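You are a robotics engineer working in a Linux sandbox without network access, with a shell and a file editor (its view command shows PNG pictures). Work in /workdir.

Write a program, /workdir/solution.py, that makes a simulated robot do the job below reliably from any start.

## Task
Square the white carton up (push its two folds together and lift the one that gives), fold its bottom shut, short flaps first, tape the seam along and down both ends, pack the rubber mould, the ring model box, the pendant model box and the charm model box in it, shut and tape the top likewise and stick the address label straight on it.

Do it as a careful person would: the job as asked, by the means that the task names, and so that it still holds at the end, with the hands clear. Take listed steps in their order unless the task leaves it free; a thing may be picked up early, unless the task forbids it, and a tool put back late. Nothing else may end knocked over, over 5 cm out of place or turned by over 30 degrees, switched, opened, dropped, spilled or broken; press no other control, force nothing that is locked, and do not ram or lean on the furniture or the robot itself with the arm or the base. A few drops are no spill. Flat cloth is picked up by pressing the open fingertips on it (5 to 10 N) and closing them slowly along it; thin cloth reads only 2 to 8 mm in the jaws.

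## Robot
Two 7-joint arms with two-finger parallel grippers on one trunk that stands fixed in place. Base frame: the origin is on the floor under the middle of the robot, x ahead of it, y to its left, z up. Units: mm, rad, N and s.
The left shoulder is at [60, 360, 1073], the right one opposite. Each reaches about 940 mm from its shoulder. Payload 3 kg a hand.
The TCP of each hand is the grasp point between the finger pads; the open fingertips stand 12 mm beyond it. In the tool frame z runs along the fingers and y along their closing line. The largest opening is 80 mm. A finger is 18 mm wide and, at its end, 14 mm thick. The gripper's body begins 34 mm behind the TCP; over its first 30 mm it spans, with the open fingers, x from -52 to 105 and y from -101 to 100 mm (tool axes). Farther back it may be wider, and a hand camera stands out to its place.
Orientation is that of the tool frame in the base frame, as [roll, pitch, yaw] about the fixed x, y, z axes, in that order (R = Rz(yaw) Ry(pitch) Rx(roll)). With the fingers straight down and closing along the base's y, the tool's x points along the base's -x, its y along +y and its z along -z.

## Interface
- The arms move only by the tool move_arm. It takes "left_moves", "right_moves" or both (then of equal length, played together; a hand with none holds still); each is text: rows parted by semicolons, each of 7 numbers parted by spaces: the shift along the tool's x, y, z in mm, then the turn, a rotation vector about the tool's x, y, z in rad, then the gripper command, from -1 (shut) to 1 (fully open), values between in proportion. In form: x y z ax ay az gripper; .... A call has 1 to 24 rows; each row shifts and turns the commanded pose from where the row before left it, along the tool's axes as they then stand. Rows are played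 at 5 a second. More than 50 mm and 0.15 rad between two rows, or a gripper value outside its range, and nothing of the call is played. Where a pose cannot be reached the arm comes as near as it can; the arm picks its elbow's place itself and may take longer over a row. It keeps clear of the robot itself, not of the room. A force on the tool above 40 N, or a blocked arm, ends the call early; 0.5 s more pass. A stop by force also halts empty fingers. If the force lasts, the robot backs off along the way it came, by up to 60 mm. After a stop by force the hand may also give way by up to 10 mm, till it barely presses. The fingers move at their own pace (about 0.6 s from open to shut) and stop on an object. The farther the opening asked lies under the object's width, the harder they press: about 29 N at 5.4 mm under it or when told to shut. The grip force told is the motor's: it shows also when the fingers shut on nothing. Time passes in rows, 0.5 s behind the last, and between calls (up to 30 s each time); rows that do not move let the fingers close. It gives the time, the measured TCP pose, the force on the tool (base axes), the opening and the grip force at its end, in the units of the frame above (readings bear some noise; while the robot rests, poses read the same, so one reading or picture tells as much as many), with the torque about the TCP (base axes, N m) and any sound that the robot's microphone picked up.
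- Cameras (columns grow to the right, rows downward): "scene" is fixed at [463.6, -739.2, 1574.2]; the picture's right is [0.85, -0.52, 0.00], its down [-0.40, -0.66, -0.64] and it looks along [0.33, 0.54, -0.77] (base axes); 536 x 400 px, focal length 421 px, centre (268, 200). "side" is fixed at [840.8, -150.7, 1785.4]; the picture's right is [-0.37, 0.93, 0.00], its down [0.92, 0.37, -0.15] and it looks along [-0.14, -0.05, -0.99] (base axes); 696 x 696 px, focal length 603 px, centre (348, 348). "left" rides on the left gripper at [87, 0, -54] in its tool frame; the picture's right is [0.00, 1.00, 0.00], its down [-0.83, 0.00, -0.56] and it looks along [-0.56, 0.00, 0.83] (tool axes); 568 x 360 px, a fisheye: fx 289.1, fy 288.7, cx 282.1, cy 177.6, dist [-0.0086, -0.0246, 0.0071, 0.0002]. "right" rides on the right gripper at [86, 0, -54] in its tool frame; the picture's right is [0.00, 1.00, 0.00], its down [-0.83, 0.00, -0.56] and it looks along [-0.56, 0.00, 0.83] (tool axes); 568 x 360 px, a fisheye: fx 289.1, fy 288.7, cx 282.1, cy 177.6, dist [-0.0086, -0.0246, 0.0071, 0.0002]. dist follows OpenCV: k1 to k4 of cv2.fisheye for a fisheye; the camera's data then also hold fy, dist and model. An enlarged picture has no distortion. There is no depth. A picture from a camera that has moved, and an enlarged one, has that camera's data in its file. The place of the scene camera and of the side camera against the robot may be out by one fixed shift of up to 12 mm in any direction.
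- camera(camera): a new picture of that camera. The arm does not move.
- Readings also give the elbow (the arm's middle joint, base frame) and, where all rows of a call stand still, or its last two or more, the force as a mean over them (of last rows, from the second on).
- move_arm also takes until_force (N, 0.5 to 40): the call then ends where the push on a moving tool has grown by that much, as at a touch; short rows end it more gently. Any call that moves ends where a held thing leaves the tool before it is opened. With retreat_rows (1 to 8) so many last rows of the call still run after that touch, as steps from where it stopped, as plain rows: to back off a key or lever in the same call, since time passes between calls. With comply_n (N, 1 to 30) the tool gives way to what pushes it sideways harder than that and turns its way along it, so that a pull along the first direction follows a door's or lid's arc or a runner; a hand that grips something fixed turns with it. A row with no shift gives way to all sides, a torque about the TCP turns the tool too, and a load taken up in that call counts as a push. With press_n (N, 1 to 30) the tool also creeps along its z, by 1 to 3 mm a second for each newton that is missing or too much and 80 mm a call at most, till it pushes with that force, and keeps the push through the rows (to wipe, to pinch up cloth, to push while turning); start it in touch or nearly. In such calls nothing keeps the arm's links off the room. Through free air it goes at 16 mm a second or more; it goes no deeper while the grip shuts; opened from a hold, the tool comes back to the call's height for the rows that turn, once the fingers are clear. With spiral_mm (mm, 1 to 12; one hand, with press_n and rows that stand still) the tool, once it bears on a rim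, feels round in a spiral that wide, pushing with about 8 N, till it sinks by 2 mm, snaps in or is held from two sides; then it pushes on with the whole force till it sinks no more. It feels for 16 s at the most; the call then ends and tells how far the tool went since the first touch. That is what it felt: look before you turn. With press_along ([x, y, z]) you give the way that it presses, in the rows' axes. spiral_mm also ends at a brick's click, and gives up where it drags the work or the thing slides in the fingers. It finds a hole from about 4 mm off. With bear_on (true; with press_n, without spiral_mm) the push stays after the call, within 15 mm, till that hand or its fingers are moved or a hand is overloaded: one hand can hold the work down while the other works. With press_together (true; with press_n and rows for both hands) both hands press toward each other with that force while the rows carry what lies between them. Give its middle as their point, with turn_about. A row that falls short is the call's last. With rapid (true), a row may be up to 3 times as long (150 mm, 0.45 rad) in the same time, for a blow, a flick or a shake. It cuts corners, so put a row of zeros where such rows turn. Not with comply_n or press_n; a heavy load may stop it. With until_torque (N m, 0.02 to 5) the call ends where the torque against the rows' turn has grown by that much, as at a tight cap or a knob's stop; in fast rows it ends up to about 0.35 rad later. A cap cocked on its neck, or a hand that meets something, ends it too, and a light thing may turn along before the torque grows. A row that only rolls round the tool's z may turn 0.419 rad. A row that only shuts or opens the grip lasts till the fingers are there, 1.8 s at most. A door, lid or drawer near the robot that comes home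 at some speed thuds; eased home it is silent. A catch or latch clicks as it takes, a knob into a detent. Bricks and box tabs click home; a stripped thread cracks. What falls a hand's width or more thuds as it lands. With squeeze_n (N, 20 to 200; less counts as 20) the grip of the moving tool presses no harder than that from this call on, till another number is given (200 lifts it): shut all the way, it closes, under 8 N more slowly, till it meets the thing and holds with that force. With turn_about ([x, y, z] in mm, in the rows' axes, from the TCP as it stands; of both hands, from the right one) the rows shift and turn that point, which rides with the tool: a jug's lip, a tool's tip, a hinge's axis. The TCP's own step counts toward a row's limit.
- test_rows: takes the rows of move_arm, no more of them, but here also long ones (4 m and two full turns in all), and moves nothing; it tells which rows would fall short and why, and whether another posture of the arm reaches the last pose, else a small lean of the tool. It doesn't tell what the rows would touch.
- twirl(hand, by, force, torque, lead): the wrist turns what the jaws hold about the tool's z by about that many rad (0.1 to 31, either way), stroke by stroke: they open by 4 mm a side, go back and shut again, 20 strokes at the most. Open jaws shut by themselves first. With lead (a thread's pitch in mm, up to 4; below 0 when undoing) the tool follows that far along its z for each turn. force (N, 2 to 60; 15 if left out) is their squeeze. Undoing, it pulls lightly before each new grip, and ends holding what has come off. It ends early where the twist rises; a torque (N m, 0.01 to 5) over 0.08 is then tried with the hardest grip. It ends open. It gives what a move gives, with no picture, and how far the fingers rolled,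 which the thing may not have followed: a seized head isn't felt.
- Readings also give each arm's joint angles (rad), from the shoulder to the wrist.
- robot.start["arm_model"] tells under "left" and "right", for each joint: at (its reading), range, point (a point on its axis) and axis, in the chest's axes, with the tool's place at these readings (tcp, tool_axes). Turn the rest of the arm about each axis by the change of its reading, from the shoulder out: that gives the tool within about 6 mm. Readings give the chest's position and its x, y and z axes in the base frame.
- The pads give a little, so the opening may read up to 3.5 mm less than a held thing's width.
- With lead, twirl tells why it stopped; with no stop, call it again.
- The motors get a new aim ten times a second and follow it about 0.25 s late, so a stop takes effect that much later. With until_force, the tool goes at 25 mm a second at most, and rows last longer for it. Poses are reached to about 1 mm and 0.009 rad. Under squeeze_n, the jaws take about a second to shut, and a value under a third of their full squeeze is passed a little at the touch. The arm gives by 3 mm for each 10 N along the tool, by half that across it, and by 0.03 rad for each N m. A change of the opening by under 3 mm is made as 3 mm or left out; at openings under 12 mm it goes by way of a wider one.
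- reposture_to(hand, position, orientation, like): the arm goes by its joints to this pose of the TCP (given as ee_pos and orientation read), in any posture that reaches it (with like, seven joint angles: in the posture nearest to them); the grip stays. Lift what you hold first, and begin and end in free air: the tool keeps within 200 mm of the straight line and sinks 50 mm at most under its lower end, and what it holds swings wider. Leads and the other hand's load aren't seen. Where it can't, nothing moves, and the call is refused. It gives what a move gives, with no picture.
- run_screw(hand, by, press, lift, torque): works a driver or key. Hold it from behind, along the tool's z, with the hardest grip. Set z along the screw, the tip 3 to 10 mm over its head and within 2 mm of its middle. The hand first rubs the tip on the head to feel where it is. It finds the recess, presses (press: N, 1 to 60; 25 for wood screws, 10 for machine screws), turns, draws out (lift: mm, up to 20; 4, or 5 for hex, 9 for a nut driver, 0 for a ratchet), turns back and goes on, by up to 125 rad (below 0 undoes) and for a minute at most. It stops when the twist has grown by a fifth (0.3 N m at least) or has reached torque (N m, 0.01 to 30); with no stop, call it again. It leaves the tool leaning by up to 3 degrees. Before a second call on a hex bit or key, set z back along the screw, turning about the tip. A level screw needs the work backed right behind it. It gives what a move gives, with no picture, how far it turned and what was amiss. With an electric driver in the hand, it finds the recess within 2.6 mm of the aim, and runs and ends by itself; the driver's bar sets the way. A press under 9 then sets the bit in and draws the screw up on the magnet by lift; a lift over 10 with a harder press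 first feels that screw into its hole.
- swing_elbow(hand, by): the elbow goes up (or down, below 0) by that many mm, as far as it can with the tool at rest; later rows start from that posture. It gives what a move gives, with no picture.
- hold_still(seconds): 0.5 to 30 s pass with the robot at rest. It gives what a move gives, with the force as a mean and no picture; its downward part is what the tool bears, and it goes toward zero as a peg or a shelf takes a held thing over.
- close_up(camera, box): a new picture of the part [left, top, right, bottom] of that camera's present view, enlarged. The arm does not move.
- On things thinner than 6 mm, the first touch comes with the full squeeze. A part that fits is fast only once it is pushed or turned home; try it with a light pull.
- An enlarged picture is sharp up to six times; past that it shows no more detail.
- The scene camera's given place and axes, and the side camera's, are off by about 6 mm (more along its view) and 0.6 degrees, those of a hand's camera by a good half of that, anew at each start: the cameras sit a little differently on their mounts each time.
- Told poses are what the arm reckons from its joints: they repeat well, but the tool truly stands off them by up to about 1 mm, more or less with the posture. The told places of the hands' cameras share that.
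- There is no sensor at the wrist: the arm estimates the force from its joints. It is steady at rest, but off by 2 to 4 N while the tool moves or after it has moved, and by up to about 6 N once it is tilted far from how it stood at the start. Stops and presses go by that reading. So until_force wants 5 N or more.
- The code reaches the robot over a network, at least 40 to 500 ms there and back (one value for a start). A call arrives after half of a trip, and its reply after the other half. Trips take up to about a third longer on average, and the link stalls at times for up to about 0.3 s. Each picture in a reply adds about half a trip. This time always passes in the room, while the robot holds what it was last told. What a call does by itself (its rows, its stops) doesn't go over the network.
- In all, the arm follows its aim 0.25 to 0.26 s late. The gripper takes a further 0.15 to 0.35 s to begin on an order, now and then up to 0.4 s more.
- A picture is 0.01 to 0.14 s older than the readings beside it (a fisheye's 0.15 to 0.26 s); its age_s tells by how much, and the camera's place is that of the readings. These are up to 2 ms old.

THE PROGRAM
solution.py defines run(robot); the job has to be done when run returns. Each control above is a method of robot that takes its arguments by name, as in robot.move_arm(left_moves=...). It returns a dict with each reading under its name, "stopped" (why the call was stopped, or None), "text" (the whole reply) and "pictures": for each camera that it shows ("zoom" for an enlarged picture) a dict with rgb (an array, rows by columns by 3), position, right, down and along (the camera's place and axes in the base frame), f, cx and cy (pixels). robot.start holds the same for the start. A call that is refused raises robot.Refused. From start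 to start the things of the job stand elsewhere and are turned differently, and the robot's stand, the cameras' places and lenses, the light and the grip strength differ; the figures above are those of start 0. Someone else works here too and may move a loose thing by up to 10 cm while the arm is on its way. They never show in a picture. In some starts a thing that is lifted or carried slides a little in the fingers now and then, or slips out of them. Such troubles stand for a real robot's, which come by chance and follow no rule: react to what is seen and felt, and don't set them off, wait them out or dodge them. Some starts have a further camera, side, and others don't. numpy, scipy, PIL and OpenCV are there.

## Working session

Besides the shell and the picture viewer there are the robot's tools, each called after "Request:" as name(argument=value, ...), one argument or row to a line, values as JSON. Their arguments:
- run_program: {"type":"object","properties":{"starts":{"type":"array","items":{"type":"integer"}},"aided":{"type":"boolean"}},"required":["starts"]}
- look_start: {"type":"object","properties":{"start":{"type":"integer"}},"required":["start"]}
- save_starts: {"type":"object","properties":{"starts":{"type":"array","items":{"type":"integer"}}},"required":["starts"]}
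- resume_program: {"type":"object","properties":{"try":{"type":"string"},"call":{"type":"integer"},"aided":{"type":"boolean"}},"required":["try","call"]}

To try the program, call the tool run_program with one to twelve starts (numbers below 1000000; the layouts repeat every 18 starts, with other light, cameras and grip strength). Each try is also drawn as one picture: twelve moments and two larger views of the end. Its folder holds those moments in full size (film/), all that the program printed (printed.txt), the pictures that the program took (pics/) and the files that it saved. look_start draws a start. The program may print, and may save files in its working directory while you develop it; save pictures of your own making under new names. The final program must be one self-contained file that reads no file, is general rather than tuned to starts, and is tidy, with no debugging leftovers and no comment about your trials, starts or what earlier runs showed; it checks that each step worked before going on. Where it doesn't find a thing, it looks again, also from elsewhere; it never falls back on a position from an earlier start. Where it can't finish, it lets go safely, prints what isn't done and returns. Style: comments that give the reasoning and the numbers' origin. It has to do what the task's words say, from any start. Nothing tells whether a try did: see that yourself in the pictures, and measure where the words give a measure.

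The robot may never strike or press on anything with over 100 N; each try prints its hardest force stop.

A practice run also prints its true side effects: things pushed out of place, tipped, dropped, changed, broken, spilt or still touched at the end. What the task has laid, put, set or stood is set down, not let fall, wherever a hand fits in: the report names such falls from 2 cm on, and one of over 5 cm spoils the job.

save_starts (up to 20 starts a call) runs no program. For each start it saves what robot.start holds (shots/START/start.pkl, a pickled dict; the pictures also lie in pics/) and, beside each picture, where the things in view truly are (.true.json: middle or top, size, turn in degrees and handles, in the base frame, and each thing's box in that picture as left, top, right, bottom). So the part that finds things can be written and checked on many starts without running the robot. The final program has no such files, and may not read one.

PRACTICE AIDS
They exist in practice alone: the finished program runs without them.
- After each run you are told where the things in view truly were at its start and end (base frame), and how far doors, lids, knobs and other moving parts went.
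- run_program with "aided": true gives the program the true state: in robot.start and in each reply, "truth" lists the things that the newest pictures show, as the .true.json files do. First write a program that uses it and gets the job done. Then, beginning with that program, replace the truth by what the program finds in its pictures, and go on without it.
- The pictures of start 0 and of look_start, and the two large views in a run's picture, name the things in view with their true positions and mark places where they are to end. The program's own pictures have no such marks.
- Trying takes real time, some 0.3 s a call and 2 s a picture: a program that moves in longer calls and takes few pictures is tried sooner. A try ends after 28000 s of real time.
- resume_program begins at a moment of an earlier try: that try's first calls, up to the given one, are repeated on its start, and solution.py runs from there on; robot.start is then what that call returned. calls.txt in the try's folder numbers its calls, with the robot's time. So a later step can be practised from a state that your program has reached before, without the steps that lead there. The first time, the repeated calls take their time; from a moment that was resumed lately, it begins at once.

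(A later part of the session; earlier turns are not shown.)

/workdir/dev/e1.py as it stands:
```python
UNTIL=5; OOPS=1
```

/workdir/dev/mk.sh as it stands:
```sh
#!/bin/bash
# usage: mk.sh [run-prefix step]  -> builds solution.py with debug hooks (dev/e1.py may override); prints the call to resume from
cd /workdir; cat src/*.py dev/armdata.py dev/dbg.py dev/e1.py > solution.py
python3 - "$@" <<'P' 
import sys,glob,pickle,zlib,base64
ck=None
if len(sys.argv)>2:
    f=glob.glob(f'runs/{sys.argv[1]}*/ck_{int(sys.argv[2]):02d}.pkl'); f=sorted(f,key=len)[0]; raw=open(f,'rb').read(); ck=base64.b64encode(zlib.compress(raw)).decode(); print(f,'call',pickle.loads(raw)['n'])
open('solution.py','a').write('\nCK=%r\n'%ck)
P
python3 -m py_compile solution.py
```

```bash
cd /workdir && sed -n 420,600p src/g_job.py; cat src/d_paths.py
```

```text
        deeper, inward = 0, 0

        def draw(path=None, step=7):
            rig.go("right", [pose + (inward - deeper * pose.R[:, 0]) for pose in path or next(parts)], step=step); gr('draw')

        self.take_stand({"left": helping_to_tape(onward)}, 70)
        rig.go("left", carton @ holding_long_flaps()[1:], step=12); st('hold',['left'])
        draw(step=20)
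        self.start_tape(next(parts))
        draw()
        deeper = self.press_roller()
        draw()
        if onward:
            # The left hand drags the carton; the roller eases off, to spare it the friction.
            lifted = {"left": rig.aim["left"] + -2 * Z, "right": rig.aim["right"] + 4 * Z}
            rig.move({hand: [pose, pose + slide] for hand, pose in lifted.items()}, step=10); st('slid')
            self.eyes.place("carton", carton + slide)
        rig.go("left", steady[:3], step=25)
        draw()
        rig.go("left", steady[3:], step=20)
        rig.bear("left", 14)
        draw()
        start = rig.aim["right"].p
        with suppress(Trouble):     # a weak grip gives way at less, but at enough for the tape
            rig.bear("right", 7, carton.R[:, 0], 9)
        inward = rig.aim["right"].p - start; gr('bear')
        draw()
        rig.sounds.clear()
        for pose in next(parts):
            if not rig.heard("snap"):
                draw([pose])
        draw(step=15)
        rig.go("left", steady[:1:-1], step=25)

    # ------------------------------------------------------------ packing

    def pack(self, name):
        """Makes two stacks by turns. In the task's order each thing ends 15 mm above the other
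        stack, which the camera has to clear."""
        rig, eyes = self.rig, self.eyes
        if name in self.used:
            return
        count = list(GOODS).index(name)
        side = 1 - 2 * (count % 2)
        height = sum(thing.shape[..., 2].max() for thing in list(GOODS.values())[count::-2])
        self.bring(FILLING)
        for _ in range(3):
            if self.grasps("right", name) and not on_edge(eyes.things[name].size):
                break
            self.set_aside(name, [], hand_over=True)
        self.pick("right", name, lambda: self.grasps("right", name), 80, 20)
        self.confirm([eyes.look("right", self.carton @ vec(0, 25 * side, 60), self.carton.yaw + 90 * side, 310, 10)])
        path = rig.travel("right", self.carton @ packing(side, height))
        check(rig.opening("right") > 20, "the %s slipped from the hand" % name)
        rig.go("right", path[1], step=25)
        rig.go("right", path[2:], step=5, until_force=8); st('down',['right']); print((self.carton.inverse()@rig.pose('right')).p,FLOOR+height)
        arrived = rig.pose("right").p[2] < path[-1].p[2] + 14
        if arrived:
            self.let_go("right")
        rig.go("right", [pose for pose in path[::-1] if pose.p[2] > rig.aim["right"].p[2]], step=15)
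        check(arrived, "the hand does not get into the carton")
        check(eyes.sees_packed(name), "the %s is not seen in the carton" % name)
        self.used.append(name)

    # ------------------------------------------------------------ the label

    def address(self):
        if "feeder" not in self.used:
            self.bring(ADDRESSING)
            self.take_label()
        if self.rig.load["left"] is not None:
            self.lay_label()
        self.smooth_label()

    def take_label(self):
        rig, eyes = self.rig, self.eyes
        rig.grip("left", 60)
        self.hover("left", "feeder", lambda: [OFFERED @ holding_label(30, 0, -25)])
        label = eyes.places["feeder"] @ OFFERED
        rig.go("left", label @ [holding_label(30, 0, -25), holding_label(30, 0)], step=10)
        rig.grip("left", 0, squeeze_n=200, until_force=20); st('pinch',['left'])
        rig.go("left", label @ [holding_label(30, 40), holding_label(30, 150, -30)], step=8)
        check(shown([eyes.shoot("left")], label @ brick(40, 40, 0), "dark").mean() > 0.5, "the label stays on the feeder")
        rig.load["left"] = filled(boxes((-38, 38, -60, 0, 0, 100)))
        self.used.append("feeder")

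    def lay_label(self):
        """The glue clings to a finger, so the right hand holds the label down while the left draws away."""
        rig, eyes = self.rig, self.eyes
        rig.travel("left", self.carton @ LABEL @ sparse(sum(labelling(), [])))
        rig.grip("right", 30)
        self.confirm([eyes.look("right", self.carton.p, self.carton.yaw + 110, 340, 40)])
        label = self.carton @ LABEL; print('goal',label.p,label.yaw)
        lay, leave = label @ labelling()
        rig.go("left", lay, step=6)
        rig.go("right", rig.travel("right", label @ dabbing(40, 30), beside=leave)[1], step=20)
        rig.bear("right", 12)
        rig.grip("left", 10)
        rig.load["left"] = None
        rig.go("left", leave, step=1.5)
        rig.shift("left", label.R @ vec(-90, 0, 90))
        rig.shift("right", 60 * Z)

    def smooth_label(self):
        """Dabs the label down all over, as wiping would drag the carton; then checks it by its red band."""
        rig, label = self.rig, self.carton @ LABEL
        rig.park("left")
        rig.travel("right", label @ (dabbing(48) + dabbing(-48)))
        for x, opening in ((-4, 30), (-34, 30), (-50, 44), (26, 44), (42, 44)):
            down = label @ dabbing(x)[1]
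            rig.jaws["right"] = opening
            rig.go("right", [down + 25 * Z, down], step=12)
            rig.bear("right", 12)
            rig.shift("right", 30 * Z)
        rig.jaws["right"] = 80
        rig.shift("right", 100 * Z)
        pictures = self.confirm([self.eyes.look("right", self.carton.p, label.yaw, 320, 25)]); snap('right','res',None,0,['address'])
        seen, share = locate(boxes((-20, -7, -33, 33, 0, 1)), self.carton @ LABEL, pictures, "red", 10); print('  label',seen.p,seen.yaw,share)
        check(share > 0.4 and close(seen, self.carton @ LABEL, 20, 5), "the label does not lie straight on the lid")

    # ------------------------------------------------------------ seeing it through

    def attempt(self, step):
        """Tries a step up to five times, with a fresh look round after each trouble; tells if it worked."""
        for again in range(5):
            try:
                if again:
                    self.withdraw()
                if again and self.work:
                    self.review()
                step()
                return True
            except Exception as trouble:
                print("Trouble:", trouble); oops()
        return False

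    def leave_off(self):
        for action in (self.withdraw, lambda: self.rig.park("left"), lambda: self.rig.park("right")):
            try:
                action()
            except (Trouble, self.rig.robot.Refused) as trouble:
                print("Trouble:", trouble)


def run(robot):
    job = Job(robot)
    while job.steps and job.attempt(job.steps[0][1]):
        job.steps.pop(0)
    job.leave_off()
    print("Not done: " + "; ".join(name for name, _ in job.steps) if job.steps else "Done.")
# ---------------------------------------------------------------- hand paths
# Each is given in the frame of the thing worked on, so that the same path serves to choose
# a place for the work and to do it. The squared carton's frame lies amid its walls, x along
# its length (away from the robot), y to the left, z up.

LENGTH, WIDTH, BOARD, FLAP = 210, 150, 3.5, 76      # inside; the wall creases are inside, too
LONG_CREASE, SHORT_CREASE = 48, 44.5                # the flaps' creases, from the walls' middle
RIM = LONG_CREASE + FLAP                            # the edge of an upright long flap
LID = LONG_CREASE + BOARD / 2                       # the outside of a shut end
OUTER = vec(LENGTH / 2 + BOARD, WIDTH / 2 + BOARD)  # the outside of the walls
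FLAT = LENGTH + WIDTH + 1                           # fold to fold, as delivered
FOLDED = 30                                         # a flap that rests farther in has been folded
TIP = 12                                            # fingertips beyond the TCP
SIDE = {"left": 1, "right": -1}


def fingertips(point, toward, tilt):
    """A leaning hand whose lowest fingertip edge (the tips are 18 wide) is at a height."""
    return Pose(point + 9 * abs(sin(tilt)) * Z, lean(toward, tilt)).back(TIP)


def before(grasp):
    """Short of a grasp, where the hand's camera sees the whole thing; a raised camera needs less distance."""
    return grasp + (45 - 95 * max(grasp.R[2, 0], 0)) * grasp.R[:, 0] * (1, 1, 0) + 100 * Z


def dragging(height):
    """Ways to bear on the middle of the flat or shut carton. Only upright pads grip card."""
    return [fingertips(height * Z, toward, 0) for toward in (Y, X, -Y, -X)]


def pinching(upper):
    """Ways to take the open carton by a long flap that is still upright, 15 mm below its edge."""
    return [Pose(vec(0, (2 - k) * (OUTER[1] - BOARD / 2), LONG_CREASE)
                 + (FLAP - 15) * vec(0, (k - 2) * sin(upper[k]), cos(upper[k])), lean(toward, 0))
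            for toward in (X, -X) for k in (3, 1) if upper[k] < FOLDED]


SLIDE = 80      # the carton slides along as it opens, which leaves both hands room at its ends
OPENING = (0, 2, 8, 8.3, 8.6, 9, 10, 12, 14, 16, 20, *range(24, 91, 6))


def squaring(hand, angle):
    """A hand on its fold of the carton opened by an angle (frame: under the flat carton's middle).

    The right fingers lean, so that the fold rides on them and can turn. The squeeze of
    10 mm (20 N) makes the carton open rather than lift, and is eased once it has. From
    54 degrees on the wall bears on the block on the left hand's back instead; that hand
    rises a little faster than the wall, which would else wedge under it.
    """
    squeeze = np.interp(angle, [0, 2, 8, 9, 16, 40, 66, 90], [0, 3, 3, 10, 10, 3, 5, 3]) * X
    fold = (np.interp(angle, [20, 72], [0, SLIDE]) - FLAT / 2) * X
    wall = X * cos(angle) + Z * sin(angle)
    proud = BOARD * sin(angle) * X
    if hand == "right":
        foot = vec(LENGTH + 7, 0, np.interp(angle, [0, 2, 20, 60], [15, 10, 10, 13]))
        return Pose(fold + foot + WIDTH * wall + proud - squeeze, lean(-X, -15))
    R = lean(X, np.clip((angle - 50) / 4, 0, 10))
    if angle < 54:
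        return Pose(fold + vec(-9, 0, np.interp(angle, [36, 42, 48], [15, 16, 20])) + squeeze, R)
    return Pose(fold + 8 * Z + 66 * wall - proud + squeeze - R @ vec(-46, 0, -38), R)


def beside_fold(hand, height):
    return squaring(hand, 0) + vec(-12 * SIDE[hand], 0, height)


LYING = Pose(vec(SLIDE + (LENGTH - FLAT) / 2, 0, OUTER[1]), turn(X, 90))    # where squaring leaves it


def locking():
    """The left hand folds in the near short flap of the lying carton.

    The hand is nearly level, with the upper long flap between palm and camera, and turns
    toward the opening so that the palm stays off the wall's edge. The push of 4 N could swing
    the light carton round, so the fingertip also drags it down onto the bench.
    """
    path = []
    for angle in range(-20, 111, 10):
        R = turn(X, -90) @ lean(-turn(Z, np.clip(angle / 2, 15, 47)) @ X, -82)
        corner = vec(-OUTER[0], 25 - angle / 10, SHORT_CREASE) + 48 * vec(sin(angle), 0, cos(angle))
        path.append(Pose(corner - R @ vec(0, -14, TIP), R))
    return [path[0].back(15) + 170 * Y, path[0].back(15)] + path


def rolled(carton, axis, angle, shape):
    """A carton's pose turned about a level axis through it, and resting on the bench again."""
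    turned = Pose(carton.p, turn(axis, angle) @ carton.R)
    return turned + ((carton @ shape)[..., 2].min() - (turned @ shape)[..., 2].min()) * Z


def rolling(hand, carton, axis, angle, shape, grasp):
    """One of two level hands that take the carton between them and roll its top away.

    axis points to the left hand, grasp is that hand's point on the carton. The cameras start
    underneath, as only then the wrists have half a turn to go. The hands rock on their
    fingertips by 6 degrees to keep camera and wrist off the bench. 4.5 mm of squeeze a
    side make 9 N. Gives approach, carry and retreat.
    """
    inward, point = -SIDE[hand] * axis, carton.R @ grasp
    point = point - (point @ axis) * (axis + inward)
    grip = carton.inverse() @ Pose(carton.p + point, axes(inward, np.cross(Z, inward)))

    def hold(roll, lift, gap):
        rocked = grip @ Pose(0 * Z, turn(Y, 6 * cos(roll)))
        return (rolled(carton, axis, roll, shape) @ rocked).back(TIP) + (lift * Z - gap * inward)

    return ([hold(0, 130, 45), hold(0, 0, 25), hold(0, 0, -4.5)],
            [hold(roll, 14, -4.5) for roll in range(0, angle + 1, 10)] + [hold(angle, 1, -4.5)],
            [hold(angle, 1, 25), hold(angle, 130, 45)])


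def creasing(end, start=0):
    """The right hand folds a short flap (end: 1 far, -1 near) in from some angle to past level.

    Pushed on its face, a flap would slide the light carton away; so the pads bear on its
    edge and drag that round. The right long flap stands between palm and camera, and the
    camera's stalk over it limits the depth.
    """
    def at(angle, above):
        crease = vec(end * (OUTER[0] - BOARD / 2), -32, SHORT_CREASE)
        return fingertips(crease + FLAP * vec(-end * sin(angle), 0, cos(angle)) + above * Z, Y, -8)

    arc = [at(a, np.interp(a, [0, 50], [-6, -2])) for a in np.linspace(start, 103, 24)]
    return [at(start, 125 - FLAP * cos(start)), at(start, 8)] + arc + [at(90, 125)]


def holding_short_flaps(gap=0):
    """The open right hand keeps both short flaps down, leaving the left long flap room.

    It comes down astride the gap between their edges, and follows the higher edge inward.
    """
    return [fingertips(vec(x * gap, y, SHORT_CREASE + z), Y, -8)
            for x, y, z in ((0, -32, 190), (1, -32, 95), (1, -34, 48), (-1.5, -38, 20), (-2, -42, -14))]


def folding(hand, start=0):
    """A hand drags the edge of the long flap on its side round by the ends of its pads.

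    It presses by 7 mm, which makes 12 N. The left hand leans far, to leave the right one room;
    it nudges the carton by 5 mm, so that the edge is sure to lie amid its pads. Once the flap
    lies flat against the fingertips, their lower rim takes over. Gives approach, both halves
    of the fold, and the way back as the flap springs up.
    """
    inward, (tilt, nudge) = -SIDE[hand] * Y, (45, 5) if hand == "left" else (20, 1)

    def flap(angle):
        return Z * cos(angle) + inward * sin(angle)

    def at(angle, beyond, short=0):
        crease = LONG_CREASE * Z + (nudge - short - OUTER[1] + BOARD / 2) * inward
        rolled_on = np.interp(angle, [45, 90], [0, 1]) * Z - 9 * (flap(max(angle, 90 - tilt)) - flap(90 - tilt))
        return Pose(crease + (FLAP + 1 + beyond) * flap(angle) + rolled_on, lean(inward, tilt)).back(TIP + 1)

    return ([at(-30, 125), at(start, 40, 20), at(start, 0, 4 * nudge), at(start, 0)],
            [at(a, -7) for a in np.linspace(start, 40, 10)], [at(a, -7) for a in range(45, 96, 5)],
            [at(a, -7) for a in range(90, 39, -10)] + [at(30, 45), at(-30, 125)])


def holding_long_flaps():
    """The left hand keeps both long flaps down at the near end, a pad on each."""
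    return [fingertips(vec(-60, 0, LID + z), X, 12) for z in (115, 70, -6)]


def steadying():
    """The left hand gives way to the tape gun, then bears on the lid beside the seam."""
    return [fingertips(vec(-70, 0, LID + 70), X, 18), fingertips(vec(-60, 170, LID + 80), turn(Z, -40) @ X, 30)] + [
        fingertips(vec(-20, y, LID + z), -Y, 30) for y, z in ((130, 70), (55, 30), (55, 3))]


# The tape gun's frame lies at its roller, x from handle to nose, y toward the blade.
# The hand takes the handle as near the roller as it goes. A weak grip would let the nose sink,
# so the hand leans till its camera lies over the handle's end and stops that.
GUN_GRIP = Pose(vec(-184, 33, -3), lean(X, 14))
ROLLER = 12


def gun_at(x, z, swing, twist=0):
    """The hand with the roller over the seam, the nose down, then swung toward the near end.

    A twist turns the hand on by itself, which presses the roller that way as a spring would.
    """
    nose = -Z * cos(swing) - X * sin(swing)
    hand = Pose(vec(x, 0, LID + z), np.column_stack([nose, np.cross(-Y, nose), -Y])) @ GUN_GRIP
    return Pose(hand.p, turn(Y, twist) @ hand.R)


def taping(onward):
    """The gun's way in parts: to the far wall, up it, onto the lid, along the seam in two
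    stretches, round the near corner, down the near wall, the cut, and away.

    On the far wall the gun pries weak jaws apart, and only a growing twist keeps up the 4 N
    that the tape needs. At the corners the roller eases off, lest it catch on the edges. For
    the cut the gun swings back till its blade meets the wall. The hand comes back by 540 mm
    in all, nearly its whole reach, so between the stretches the carton may slide onward.
    """
    wall = OUTER[0] + ROLLER
    return [[gun_at(*k) + (i > 3) * onward * X for k in part] for i, part in enumerate((
        ((wall + 20, 105, 10), (wall + 20, 30, 10), (wall + 12, -60, 10)),
        ((wall, -60, 10, 4), (wall, -6, 10, 13)),
        ((wall, -5, 10), (wall - 2, 12, 16), (105, 20, 24), (100, 10, 24), (88, 9, 20)),
        ((40, 9, 15),),
        ((40, 9, 15), (-20, 9, 0), (-100, 9, -15)),
        ((-108, 10, -18), (-117, 8, -42), (-wall, 0, -62), (-wall - 1, -10, -70)),
        ((5 - wall, -58, -70),),
        [(-wall - out, -58, swing) for out, swing in ((1, -45), (1, -41), (1, -38), (2, -35), (5, -34), (8, -34))],
        ((-wall - 25, -58, -35), (-wall - 25, 70, -20))))]


# The hand fits into the carton only at its middle, palm along it, and leaning so far that the
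# camera tucks in under the wrist. Then it is 146 mm wide, with the TCP 21 mm from a long wall.
# Any deeper than DEEPEST the wrist would wedge against the other long flap.
STOOP, INSET, DEEPEST = 32, 21, -4
FLOOR = BOARD / 2 - LONG_CREASE


def holds(size, to_pack):
    """The ways to take one of the goods, the roomiest for the jaws first.

    To pack it, the leaning hand takes it by its very top, so that it will clear the wall by
    5 mm. The flat mould is held so that it dips, as it would else not reach the floor.
    Just to move it, the hand may turn a little from what is near, and lean till camera or block
    nears the bench. A thing on edge is best taken leaning so far that the hand can lay it flat.
    """
    ways = [(toward, abs(size @ toward) / 2) for toward in (X, -X, Y, -Y)]
    if to_pack:
        dip = 16 if size[2] < 25 else 2
        inset = INSET - 5 - size[2] * sin(dip)
        return [Pose((half - inset) * toward + (size + 3) * Z, lean(toward, STOOP - dip)) for toward, half in ways]
    return [Pose((4 - half) * toward + (size - 12) * Z, lean(toward, 35)) for toward, half in ways[2:] if on_edge(size)] + [
        Pose(k * (half - 12) * toward + (size - 5 + abs(tilt) / 10) * Z, lean(turn(Z, askew) @ toward, tilt))
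        for pair, askew in ((ways[:2], 0), (ways[2:], 0), (ways[:2], 15), (ways[:2], -15))
        for tilt in (0, -15, 15, -30, 25, -42) for k in (0, -1, 1) for toward, half in pair]


def on_edge(size):
    return size[2] > size[1]


def laid_flat(size, grasp):
    """A grasp on a thing on edge, in the frame of that thing as it will lie with the hand's side up."""
    up = -np.sign(grasp.R[1, 2]) * Y
    return Pose((size[2] * Z - size[1] * up) / 2, axes(up, X if size[2] > size[0] else Z)).inverse() @ grasp


def packing(side, height):
    """The hand goes down along a long wall (1: left, -1: right) to a height over the floor.

    It sidesteps, so that load, camera and block each pass the flaps' edges with room to spare.
    """
    way = ((-7, RIM + 90), (-7, RIM + 45), (-7, RIM + 17), (5, RIM + 11), (5, RIM - 2), (-5, RIM - 45),
           (-5, RIM - 68), (-3, RIM - 85), (-3, max(FLOOR + height, DEEPEST)))
    return [Pose(vec(0, side * (WIDTH / 2 - INSET + y), z), lean(side * Y, STOOP)) for y, z in way]


def holding_label(slope, above, ahead=0):
    """The left hand with the label's free end (label's frame; x away from that end).

    The first 38 mm stay straight in the jaws, sloping down to where the label bends.
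    """
    R = axes(X * cos(slope) - Z * sin(slope), X * sin(slope) + Z * cos(slope))
    return Pose(vec(ahead - 19, 0, above), R).back(31)


def labelling():
    """The label's drooping end lands first and stays put while the rest comes down on the lid.
    Gives that way, and the way on which the jaws then slip off the glue."""
    return [[holding_label(*k) for k in part] for part in (
        ((30, 140, 15), (30, 70, 15), (30, 50, 15), (33, 35, 6), (38, 20, 0), (45, 4, -3)),
        ((45, 9, -18), (45, 11, -40)))]


def dabbing(x, tilt=0):
    """The right hand comes down onto the label; leaning, it leaves the left one room."""
    return [fingertips(vec(x + (z - 4) * sin(tilt), 0, z), -X, tilt) for z in (90, 4)]
```

```bash
cd /workdir && : > dev/e1.py && cat dev/dry.sh && cat dev/dbg.py && dev/mk.sh && (export OMP_NUM_THREADS=1; timeout 560 dev/dry.sh 12 13 2>&1 | tail -30)
```

```text
#!/bin/bash
cd /workdir; export OMP_NUM_THREADS=1; echo "$@" | xargs -n1 -P2 python3 dev/fake.py 2>&1 | sort -n | sed 's/\[ */[/g; s/  */ /g'
# ---- development hooks (never part of the final program)
import builtins, pickle, time, traceback
np.set_printoptions(suppress=True,linewidth=200,precision=2)
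def print(*a):
    with open('log.txt','a') as f: builtins.print(*a,file=f)
DBG={'n':0,'truth':{},'hop':False}
_note=Rig.note
def note(s,r):
    _note(s,r)
    if r.get('heard'): print('   heard',r['heard'])
    if r['stopped'] and 'as was asked' not in r['stopped']: print('   STOP',r['stopped'][:150])
    for k,v in r.items():
        if 'out of reach' in k: print('   !',k,v)
Rig.note=note
_hop=Rig.hop
def hop(s,h,q):
    was=s.joints(h); t=s.reading['time']; d=np.abs(q-s.joints(h)).max(); ok=_hop(s,h,q); e=np.abs(q-s.joints(h)).max()
    if not ok or e>0.3 or DBG['hop'] or s.reading['time']-t>6: print('   hop',h,ok,'d%.2f err %.2f %.1fs'%(d,e,s.reading['time']-t),q,was,s.reading['text'][:s.reading['text'].find('time')][:200] if s.reading['time']-t>6 else '')
    return ok
Rig.hop=hop
_init=Rig.__init__
def init(s,robot):
    if 'arm_model' not in robot.start:
        r=robot.hold_still(seconds=0.5); pics=robot.start.get('pictures'); robot.start.update(r); robot.start.update(ARM); robot.start['pictures']=pics
    _init(s,robot); DBG['rig']=s
    for h in HANDS:
        if s.reading[h+'_finger_force']>15: s.jaws[h]=0
Rig.__init__=init
def st(tag,hs=HANDS):
    s=DBG['rig']; print(tag,'t=%.0f'%s.reading['time'],' | '.join('%s p%s F%s o%.1f'%(h[0],s.pose(h).p.round(1),s.force(h),s.opening(h)) for h in hs))
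def tr(tag='',more=(),T=None):
    T={t['name']:t for t in (T or DBG['rig'].reading.get('truth') or [])}; DBG['truth'].update(T); o=[]
    for n,t in sorted(T.items()):
        if 'now' in t and 'carton' in n:
            if abs(t['now'])>.5 and 'back wall' not in n and not ('right wall' in n and 'white carton left wall' in T): o.append(''.join(w[0] for w in n.replace('back','K').split()[2:])+'=%g'%(round(t['now'],1 if 'wall' in n else 0)+0))
        elif n=='white carton' or any(m in n for m in more): o.append('%s %s y%s t%s'%(n.split()[-1 if n=='white carton' else 0],[int(x) for x in t.get('centre',t.get('top'))],t['yaw'],t.get('tilt')))
    print('  T',tag,' '.join(o)); return DBG['truth']
def dproj(c,P):
    d=np.asarray(P,float)-c['position']; x,y,z=d@c['right'],d@c['down'],d@c['along']
    if c.get('model')=='fisheye':
        r=np.hypot(x,y)+1e-9; t=np.arctan2(r,z)
        return np.stack([c['cx']+c['f']*t*x/r,c['cy']+c['fy']*t*y/r],-1)
    return np.stack([c['cx']+c['f']*x/z,c['cy']+c['f']*y/z],-1)
def snap(cam,name=None,P=None,rad=220,more=()):
    robot=DBG['rig'].robot; r=robot.camera(camera=cam); p=r['pictures'][cam]; T=r.get('truth')
    if P is not None:
        uv=dproj(p,P); k=rad/norm(P-p['position'])*p['f']; H,W=p['rgb'].shape[:2]
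        try: p=robot.close_up(camera=cam,box=[int(max(0,uv[0]-k)),int(max(0,uv[1]-k)),int(min(W,uv[0]+k)),int(min(H,uv[1]+k))])['pictures']['zoom']
        except Exception as e: print('zoom',e)
    if name:
        im=p['rgb'][:,:,::-1]; DBG['n']+=1; name='v%02d_%s'%(DBG['n'],name)
        cv2.imwrite(name+'.png',im[::-1,::-1] if cam in HANDS else im); pickle.dump(dict(p,poses={h:(DBG['rig'].pose(h).p,DBG['rig'].pose(h).R) for h in HANDS},truth=T),open(name+'.pkl','wb'))
    return tr(name or '',more,T) if T else None
def campose(pos,target,right):
    al=unit(target-pos); r=unit(right-al*(right@al)); R=np.column_stack([r,np.cross(al,r),al])@np.array([[0,1,0],[-0.828,0,-0.561],[-0.561,0,0.828]])
    R=Rotation.from_matrix(R).as_matrix(); return Pose(pos-R@[86.5,0,-54],R)
def truecarton(up):
    T=DBG['truth']; c=vec(*T['white carton']['centre']); a=T['white carton']['yaw']; u=turn(Z,a)@X; w=np.cross(Z,u)*-up
    th=[t['now'] for n,t in T.items() if n.endswith(('left wall','right wall'))]; th=th[0] if th else 90
    m=c+76.75*(u*cos(th)+w*sin(th)); return spot(m[0],m[1],740,wrap(a+30,180)-30)
CONSTS=[OPEN,SHUT,ERECTING,FLIPPING,FILLING,ADDRESSING,*SEALING]
def plain(o):
    if isinstance(o,Pose): return ('@P',o.p,o.R)
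    if isinstance(o,Thing): return ('@G',(o.colour,o.shape,o.bulk,o.detail),0)
    for i,w in enumerate(CONSTS):
        if o is w: return ('@C',i,0)
    if isinstance(o,tuple): return ('@T',[plain(v) for v in o],0)
    if isinstance(o,dict): return {k:plain(v) for k,v in o.items()}
    if isinstance(o,list): return [plain(v) for v in o]
    return o
def unplain(o):
    if isinstance(o,tuple) and len(o)==3 and isinstance(o[0],str) and o[0]=='@G': return Thing(*o[1])
    if isinstance(o,tuple) and len(o)==3 and isinstance(o[0],str) and o[0]=='@P': return Pose(o[1],o[2])
    if isinstance(o,tuple) and len(o)==3 and isinstance(o[0],str): return CONSTS[o[1]] if o[0]=='@C' else tuple(unplain(o[1]))
    if isinstance(o,dict): return {k:unplain(v) for k,v in o.items()}
    if isinstance(o,list): return [unplain(v) for v in o]
    return o
SKIP={'robot','arms','reading','rig','eyes','planner','steps'}
def parts(job): return dict(job=job,rig=job.rig,eyes=job.eyes)
class Counted:
    def __init__(s,robot,n): s._r=robot; s.n=n; s.start=robot.start; s.Refused=robot.Refused
    def __getattr__(s,k):
        f=getattr(s._r,k)
        def g(**a):
            r=f(**a); s.n+=1; return r
        return g
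_site=Planner.site
def site(s,*a):
    t=time.time(); w,r=_site(s,*a); print('  site',r.p.round(),round(r.yaw),'same' if r is a[0] else '',np.round(getattr(s,'last',[0]),2),'%.0fs'%(time.time()-t)); return w,r
Planner.site=site
_shoot=Eyes.shoot
def shoot(s,h):
    r=s.rig.robot; got={}
    class R:
        def camera(_,**k): got.update(r.camera(**k)); return got
    s.rig.robot=R()
    try: p=_shoot(s,h)
    finally: s.rig.robot=r
    T=got.get('truth') or []; DBG['truth'].update({t['name']:t for t in T}); DBG['last']=T
    for hand,(n,g) in DBG['job'].held.items():
        for t in T:
            if t['name'].endswith(n):
                b=THINGS[n].bulk.reshape(-1,3); print('  INHAND',n.split()[0],((s.rig.pose(hand)@g.inverse()).inverse()@vec(*t['centre'])-(b.min(0)+b.max(0))/2).round())
    if KEEP: pickle.dump(dict(got['pictures'][h],hand=h,truth=T,reading={k:v for k,v in s.rig.reading.items() if k not in('pictures','truth')},eyes=plain({k:v for k,v in vars(s).items() if k not in SKIP}),room=s.rig.room,load=s.rig.load),open('shot_%04d.pkl'%r.n,'wb'))
    return p
Eyes.shoot=shoot
_fit=fit; SH=[]
def fit(*a):
    r=_fit(*a); SH.append(int(100*r[1])); return r
_rec=Eyes.recognise
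def recognise(s,n,*a,**k):
    SH.clear(); was=s.places.get(n); r=_rec(s,n,*a,**k); t=DBG['truth'].get({'carton':'white carton'}.get(n,n))
    if 'leaflet' in s.rig.room and len(a[0])<8 or r is None: print('  see',n.split()[0],'#%d'%s.rig.robot.n,r and '%s %.1f'%(r.p.round(1),r.yaw),'moved %.1f %.1f'%tuple(r.gap(was)*(1,57.3)) if r and was else '','q%d/%d'%(max(SH+[0]),len(SH)),*(('sk%.1f'%s.skew,s.upper.round(),truestate()) if n=='carton' and s.skew else ()),'true %s %s'%(t['centre'],t['yaw']) if t and n!='carton' else '')
    return r
Eyes.recognise=recognise
KEEP=True; UNTIL=99
def after(job): pass
def run(robot):
    import base64,zlib
    ck=pickle.loads(zlib.decompress(base64.b64decode(CK))) if CK else dict(i=0,n=0,state={})
    robot=Counted(robot,ck['n'])
    try:
        job=Job(robot); DBG['job']=job
        for k,v in ck['state'].items(): vars(parts(job)[k]).update(unplain(v))
        for i,(name,step) in list(enumerate(job.steps))[ck['i']:UNTIL]:
            t=time.time(); print('==',i,name,'#%d'%robot.n,'t=%.0f'%job.rig.reading['time']); DBG['oops']=0
            if not job.attempt(step): job.leave_off(); print('GAVE UP',name); return
            pickle.dump(dict(i=i+1,n=robot.n,state={k:plain({a:b for a,b in vars(o).items() if a not in SKIP}) for k,o in parts(job).items()}),open('ck_%02d.pkl'%(i+1),'wb'))
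        UNTIL<99 or job.leave_off(); after(job); print('DONE #%d'%robot.n,'t=%.0f'%job.rig.reading['time'])
    except Enough: print('ENOUGH')
    except Exception: print('#%d'%robot.n,''.join(l for l in traceback.format_exc().splitlines(True) if '^^' not in l and 'File' not in l)[-900:]); st('fail'); snap('scene','fail',DBG['job'].eyes.places['carton'].p if 'carton' in DBG['job'].eyes.places else None,350)

def truestate():
    T={t['name']:t for t in DBG.get('last',[])}; W={n.split()[2]:t for n,t in T.items() if n.endswith(' wall')}
    if not T: return ''
    if 'white carton' in T: W['front']=T['white carton']
    c=[(vec(*W[a]['centre'])+W[b]['centre'])/2 for a,b in (('left','right'),('front','back')) if a in W and b in W]
    return 'TRUE %s y%s sk%s %s'%((np.mean(c,0).round(1) if c else None),T.get('white carton',{}).get('yaw'),[t['now'] for n,t in W.items() if n in('left','right')][:1],' '.join(''.join(w[0] for w in n.replace('back','K').split()[2:4])+str(round(t['now'])) for n,t in sorted(T.items()) if n.endswith('flap') and abs(t['now'])>.9))

def gr(tag):
    rig=DBG['rig']; c=DBG['job'].carton; f=lambda P:c.inverse()@P@GUN_GRIP.inverse(); a,m=f(rig.aim['right']),f(rig.pose('right'))
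    print(tag,'aim',(a.p-LID*Z).round(),'dev',(m.p-a.p).round(1),'sw %.0f'%np.degrees(np.arctan2(-m.R[0,0],-m.R[2,0])),'F',(rig.force('right')@c.R).round(1),'o%.1f'%rig.opening('right'),'L',(rig.force('left')@c.R).round())

class Enough(BaseException): pass
OOPS=3
def oops():
    import sys
    job=DBG['job']; print('OOPS #%d'%job.rig.robot.n,sys.exc_info()[0].__name__,'/'.join('%s'%f.name for f in traceback.extract_tb(sys.exc_info()[2])[1:])); st('fail')
    snap('scene','fail',job.eyes.places['carton'].p if 'carton' in job.eyes.places else None,350); DBG['oops']+=1
    if DBG['oops']>=OOPS: raise Enough
12 ok 258s n624 ease -0.07 r:tape/draw_tape arms 29 address/lay_label hit 9 charm stand_up/roll | 592,-280,-107 e10; 562,-140,-7 +140 e25; 547,-300,0 e16; 577,-280,-23 e25; rub! 562,-180,-11 +140 e25; 622,-260,-11 e25;
13 ok 221s n672 ease 0.2 r:tape/draw_tape arms 29 address/lay_label hit 6 pendant turn_over/roll | 482,-40,-101 e23; rub rin 590,-80,0 +80 e24; 542,-80,5 e25; 542,-80,-17 e25; rub! cha! 527,-80,-3 +140 e25; 587,-100,-11 e25;
```

Request:
run_program(
  starts=[22,23,24,19,8,9,12,13,14,15,16,17],
  aided=true,
)

```text
start 22: the program ran to its end; ended at 1385 s after 807 calls; force stops 0; side effects: none; picture: runs/091_start22/film.png
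truly, at the start (base frame, mm): white carton middle [550.0, -173.0, 742.0], turned -27.0 degrees; rubber mould middle [526.0, 73.0, 750.0], turned 163.0 degrees; white carton inside top [531.0, -211.0, 818.0], turned -27.0 degrees; ring model box middle [442.0, 94.0, 758.0], turned -19.0 degrees; pendant model box middle [493.0, 306.0, 755.0], turned -137.0 degrees; charm model box middle [530.0, 208.0, 755.0], turned -31.0 degrees; address label middle [657.0, 210.0, 815.0], turned -115.0 degrees; white carton left bottom flap middle [486.0, -233.0, 748.0], turned to 0.0 degrees (shut 90.0, open 0.0); white carton front bottom flap middle [511.0, -250.0, 742.0], turned to 0.0 degrees (shut 90.0, open 0.0); label feeder middle [681.0, 199.0, 777.0], turned -115.0 degrees; white carton left wall middle [523.0, -160.0, 748.0], turned to 2.0 degrees (shut 90.0, open 0.0); white carton back bottom flap middle [645.0, -318.0, 751.0], turned to 0.0 degrees (shut 90.0, open 0.0); white carton back wall middle [684.0, -240.0, 751.0], turned to 178.0 degrees (shut 90.0, open 0.0); white carton left top flap middle [560.0, -86.0, 748.0], turned to 0.0 degrees (shut 90.0, open 0.0); white carton front top flap middle [589.0, -96.0, 742.0], turned to 0.0 degrees (shut 90.0, open 0.0); white carton back top flap middle [723.0, -163.0, 751.0], turned to 0.0 degrees (shut 90.0, open 0.0)
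truly, at the end (base frame, mm): white carton middle [590.0, -236.0, 790.0], turned 168.0 degrees; rubber mould middle [612.0, -121.0, 754.0], turned -10.0 degrees; white carton inside top [605.0, -160.0, 748.0], turned 168.0 degrees; ring model box middle [593.0, -202.0, 762.0], turned -12.0 degrees; pendant model box middle [612.0, -125.0, 779.0], turned -101.0 degrees; charm model box middle [595.0, -211.0, 795.0], turned 169.0 degrees; address label middle [657.0, 210.0, 815.0], turned -115.0 degrees; label feeder middle [681.0, 199.0, 777.0], turned -115.0 degrees; white carton back top flap middle [611.0, -122.0, 838.0], turned to 90.3 degrees (shut 90.0, open 0.0); white carton back wall middle [618.0, -85.0, 790.0], turned to 91.0 degrees (shut 90.0, open 0.0); white carton right top flap middle [537.0, -146.0, 834.0], turned to 89.9 degrees (shut 90.0, open 0.0); white carton right wall middle [499.0, -139.0, 790.0], turned to 89.0 degrees (shut 90.0, open 0.0)
truly, parts that move: white carton left bottom flap turns from 90 (shut) to 0 (open) degrees: 0 at the start, 0 to 107.4 on the way, 89.7 at the end; white carton front bottom flap turns from 90 (shut) to 0 (open) degrees: 0 at the start, -1.6 to 90.3 on the way, 90 at the end; white carton left wall turns from 90 (shut) to 0 (open) degrees: 2 at the start, 2 to 98.4 on the way, 89 at the end; white carton back bottom flap turns from 90 (shut) to 0 (open) degrees: 0 at the start, -1.5 to 90.3 on the way, 90 at the end; white carton back wall turns from 90 (shut) to 0 (open) degrees: 178 at the start, 81.6 to 178 on the way, 91 at the end; white carton left top flap turns from 90 (shut) to 0 (open) degrees: 0 at the start, -0.1 to 106.8 on the way, 89.9 at the end; white carton front top flap turns from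 90 (shut) to 0 (open) degrees: 0 at the start, -1.5 to 90.3 on the way, 90.3 at the end; white carton back top flap turns from 90 (shut) to 0 (open) degrees: 0 at the start, -1.6 to 90.3 on the way, 90.3 at the end

start 23: the program ran to its end; ended at 1186 s after 715 calls; force stops 1, the hardest at 40 N; side effects: pc mould is still touched; picture: runs/091_start23/film.png
truly, at the start (base frame, mm): white carton middle [637.0, -157.0, 742.0], turned -125.0 degrees; rubber mould middle [487.0, -33.0, 750.0], turned -2.0 degrees; white carton inside top [603.0, -133.0, 818.0], turned -125.0 degrees; ring model box middle [596.0, 44.0, 758.0], turned -110.0 degrees; pendant model box middle [641.0, 177.0, 755.0], turned 110.0 degrees; charm model box middle [561.0, 283.0, 755.0], turned 29.0 degrees; address label middle [780.0, 71.0, 815.0], turned -82.0 degrees; white carton back bottom flap middle [481.0, -231.0, 751.0], turned to 0.0 degrees (shut 90.0, open 0.0); white carton back wall middle [552.0, -280.0, 751.0], turned to 178.0 degrees (shut 90.0, open 0.0); white carton right bottom flap middle [467.0, -258.0, 744.0], turned to -0.0 degrees (shut 90.0, open 0.0); white carton front bottom flap middle [566.0, -107.0, 742.0], turned to 0.0 degrees (shut 90.0, open 0.0); white carton left bottom flap middle [587.0, -85.0, 748.0], turned to 0.0 degrees (shut 90.0, open 0.0); white carton right wall middle [534.0, -305.0, 744.0], turned to 2.0 degrees (shut 90.0, open 0.0); white carton left wall middle [654.0, -132.0, 748.0], turned to 2.0 degrees (shut 90.0, open 0.0); white carton back top flap middle [623.0, -329.0, 751.0], turned to 0.0 degrees (shut 90.0, open 0.0); white carton right top flap middle [602.0, -352.0, 744.0], turned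 to -0.0 degrees (shut 90.0, open 0.0)
truly, at the end (base frame, mm): white carton middle [554.0, -149.0, 790.0], turned 162.0 degrees; rubber mould middle [587.0, -52.0, 984.0], turned 162.0 degrees; white carton inside top [578.0, -76.0, 748.0], turned 162.0 degrees; ring model box middle [801.0, 233.0, 758.0], turned -109.0 degrees; pendant model box middle [641.0, 177.0, 755.0], turned 110.0 degrees; charm model box middle [561.0, 283.0, 755.0], turned 29.0 degrees; address label middle [780.0, 71.0, 815.0], turned -82.0 degrees; white carton back top flap middle [597.0, -3.0, 876.0], turned to 2.4 degrees (shut 90.0, open 0.0); white carton left top flap middle [678.0, -108.0, 872.0], turned to -0.6 degrees (shut 90.0, open 0.0); white carton front top flap middle [554.0, -150.0, 876.0], turned to -1.1 degrees (shut 90.0, open 0.0); white carton right top flap middle [474.0, -43.0, 872.0], turned to -0.0 degrees (shut 90.0, open 0.0); white carton back wall middle [598.0, -2.0, 790.0], turned to 91.6 degrees (shut 90.0, open 0.0); white carton left wall middle [678.0, -108.0, 790.0], turned to 88.4 degrees (shut 90.0, open 0.0); white carton right wall middle [474.0, -42.0, 790.0], turned to 88.4 degrees (shut 90.0, open 0.0); white carton back bottom flap middle [586.0, -38.0, 742.0], turned to 90.0 degrees (shut 90.0, open 0.0); white carton left bottom flap middle [641.0, -97.0, 745.0], turned to 89.7 degrees (shut 90.0, open 0.0)
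truly, parts that move: white carton back bottom flap turns from 90 (shut) to 0 (open) degrees: 0 at the start, -1.5 to 90.3 on the way, 90 at the end; white carton back wall turns from 90 (shut) to 0 (open) degrees: 178 at the start, 80.5 to 178 on the way, 91.6 at the end; white carton right bottom flap turns from 90 (shut) to 0 (open) degrees: -0 at the start, -0 to 107 on the way, 89.7 at the end; white carton front bottom flap turns from 90 (shut) to 0 (open) degrees: 0 at the start, -1.6 to 90.3 on the way, 90 at the end; white carton left bottom flap turns from 90 (shut) to 0 (open) degrees: 0 at the start, 0 to 108.7 on the way, 89.7 at the end; white carton right wall turns from 90 (shut) to 0 (open) degrees: 2 at the start, 2 to 99.5 on the way, 88.4 at the end; white carton left wall turns from 90 (shut) to 0 (open) degrees: 2 at the start, 2 to 99.5 on the way, 88.4 at the end; white carton back top flap turns from 90 (shut) to 0 (open) degrees: 0 at the start, -0.5 to 17 on the way, 2.4 at the end

start 24: the program ran to its end; ended at 1768 s after 934 calls; force stops 0; side effects: none; picture: runs/091_start24/film.png
truly, at the start (base frame, mm): white carton middle [596.0, -206.0, 742.0], turned -80.0 degrees; rubber mould middle [567.0, 229.0, 750.0], turned -8.0 degrees; white carton inside top [554.0, -213.0, 818.0], turned -80.0 degrees; ring model box middle [508.0, 1.0, 758.0], turned -163.0 degrees; pendant model box middle [663.0, 181.0, 755.0], turned -7.0 degrees; charm model box middle [595.0, 5.0, 755.0], turned -22.0 degrees; address label middle [731.0, 45.0, 815.0], turned -99.0 degrees; white carton left bottom flap middle [509.0, -190.0, 748.0], turned to 0.0 degrees (shut 90.0, open 0.0); white carton front bottom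 flap middle [510.0, -220.0, 742.0], turned to 0.0 degrees (shut 90.0, open 0.0); white carton left wall middle [591.0, -176.0, 748.0], turned to 2.0 degrees (shut 90.0, open 0.0); white carton back bottom flap middle [535.0, -368.0, 751.0], turned to 0.0 degrees (shut 90.0, open 0.0); label feeder middle [757.0, 41.0, 777.0], turned -99.0 degrees; white carton back wall middle [620.0, -353.0, 751.0], turned to 178.0 degrees (shut 90.0, open 0.0); white carton left top flap middle [672.0, -162.0, 748.0], turned to 0.0 degrees (shut 90.0, open 0.0); white carton right bottom flap middle [544.0, -397.0, 744.0], turned to -0.0 degrees (shut 90.0, open 0.0); white carton front top flap middle [681.0, -191.0, 742.0], turned to 0.0 degrees (shut 90.0, open 0.0)
truly, at the end (base frame, mm): white carton middle [594.0, -231.0, 790.0], turned 157.0 degrees; rubber mould middle [639.0, -122.0, 754.0], turned -23.0 degrees; white carton inside top [625.0, -161.0, 748.0], turned 157.0 degrees; ring model box middle [608.0, -200.0, 762.0], turned -113.0 degrees; pendant model box middle [639.0, -128.0, 779.0], turned 66.0 degrees; charm model box middle [608.0, -196.0, 795.0], turned -113.0 degrees; address label middle [639.0, -131.0, 840.0], turned -113.0 degrees
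truly, parts that move: white carton left bottom flap turns from 90 (shut) to 0 (open) degrees: 0 at the start, 0 to 109.2 on the way, 89.7 at the end; white carton front bottom flap turns from 90 (shut) to 0 (open) degrees: 0 at the start, -1.6 to 90.3 on the way, 89.9 at the end; white carton left wall turns from 90 (shut) to 0 (open) degrees: 2 at the start, 2 to 99.2 on the way, 88.9 at the end; white carton back bottom flap turns from 90 (shut) to 0 (open) degrees: 0 at the start, -1.5 to 90.3 on the way, 90 at the end; white carton back wall turns from 90 (shut) to 0 (open) degrees: 178 at the start, 80.8 to 178 on the way, 91.1 at the end; white carton left top flap turns from 90 (shut) to 0 (open) degrees: 0 at the start, -0.7 to 107.1 on the way, 89.9 at the end; white carton right bottom flap turns from 90 (shut) to 0 (open) degrees: -0 at the start, -0 to 106.8 on the way, 89.7 at the end; white carton front top flap turns from 90 (shut) to 0 (open) degrees: 0 at the start, -1.5 to 90.3 on the way, 90.2 at the end

start 19: the program did not end by itself; ended at 43 s after 37 calls; force stops 0; side effects: none; picture: runs/091_start19/film.png
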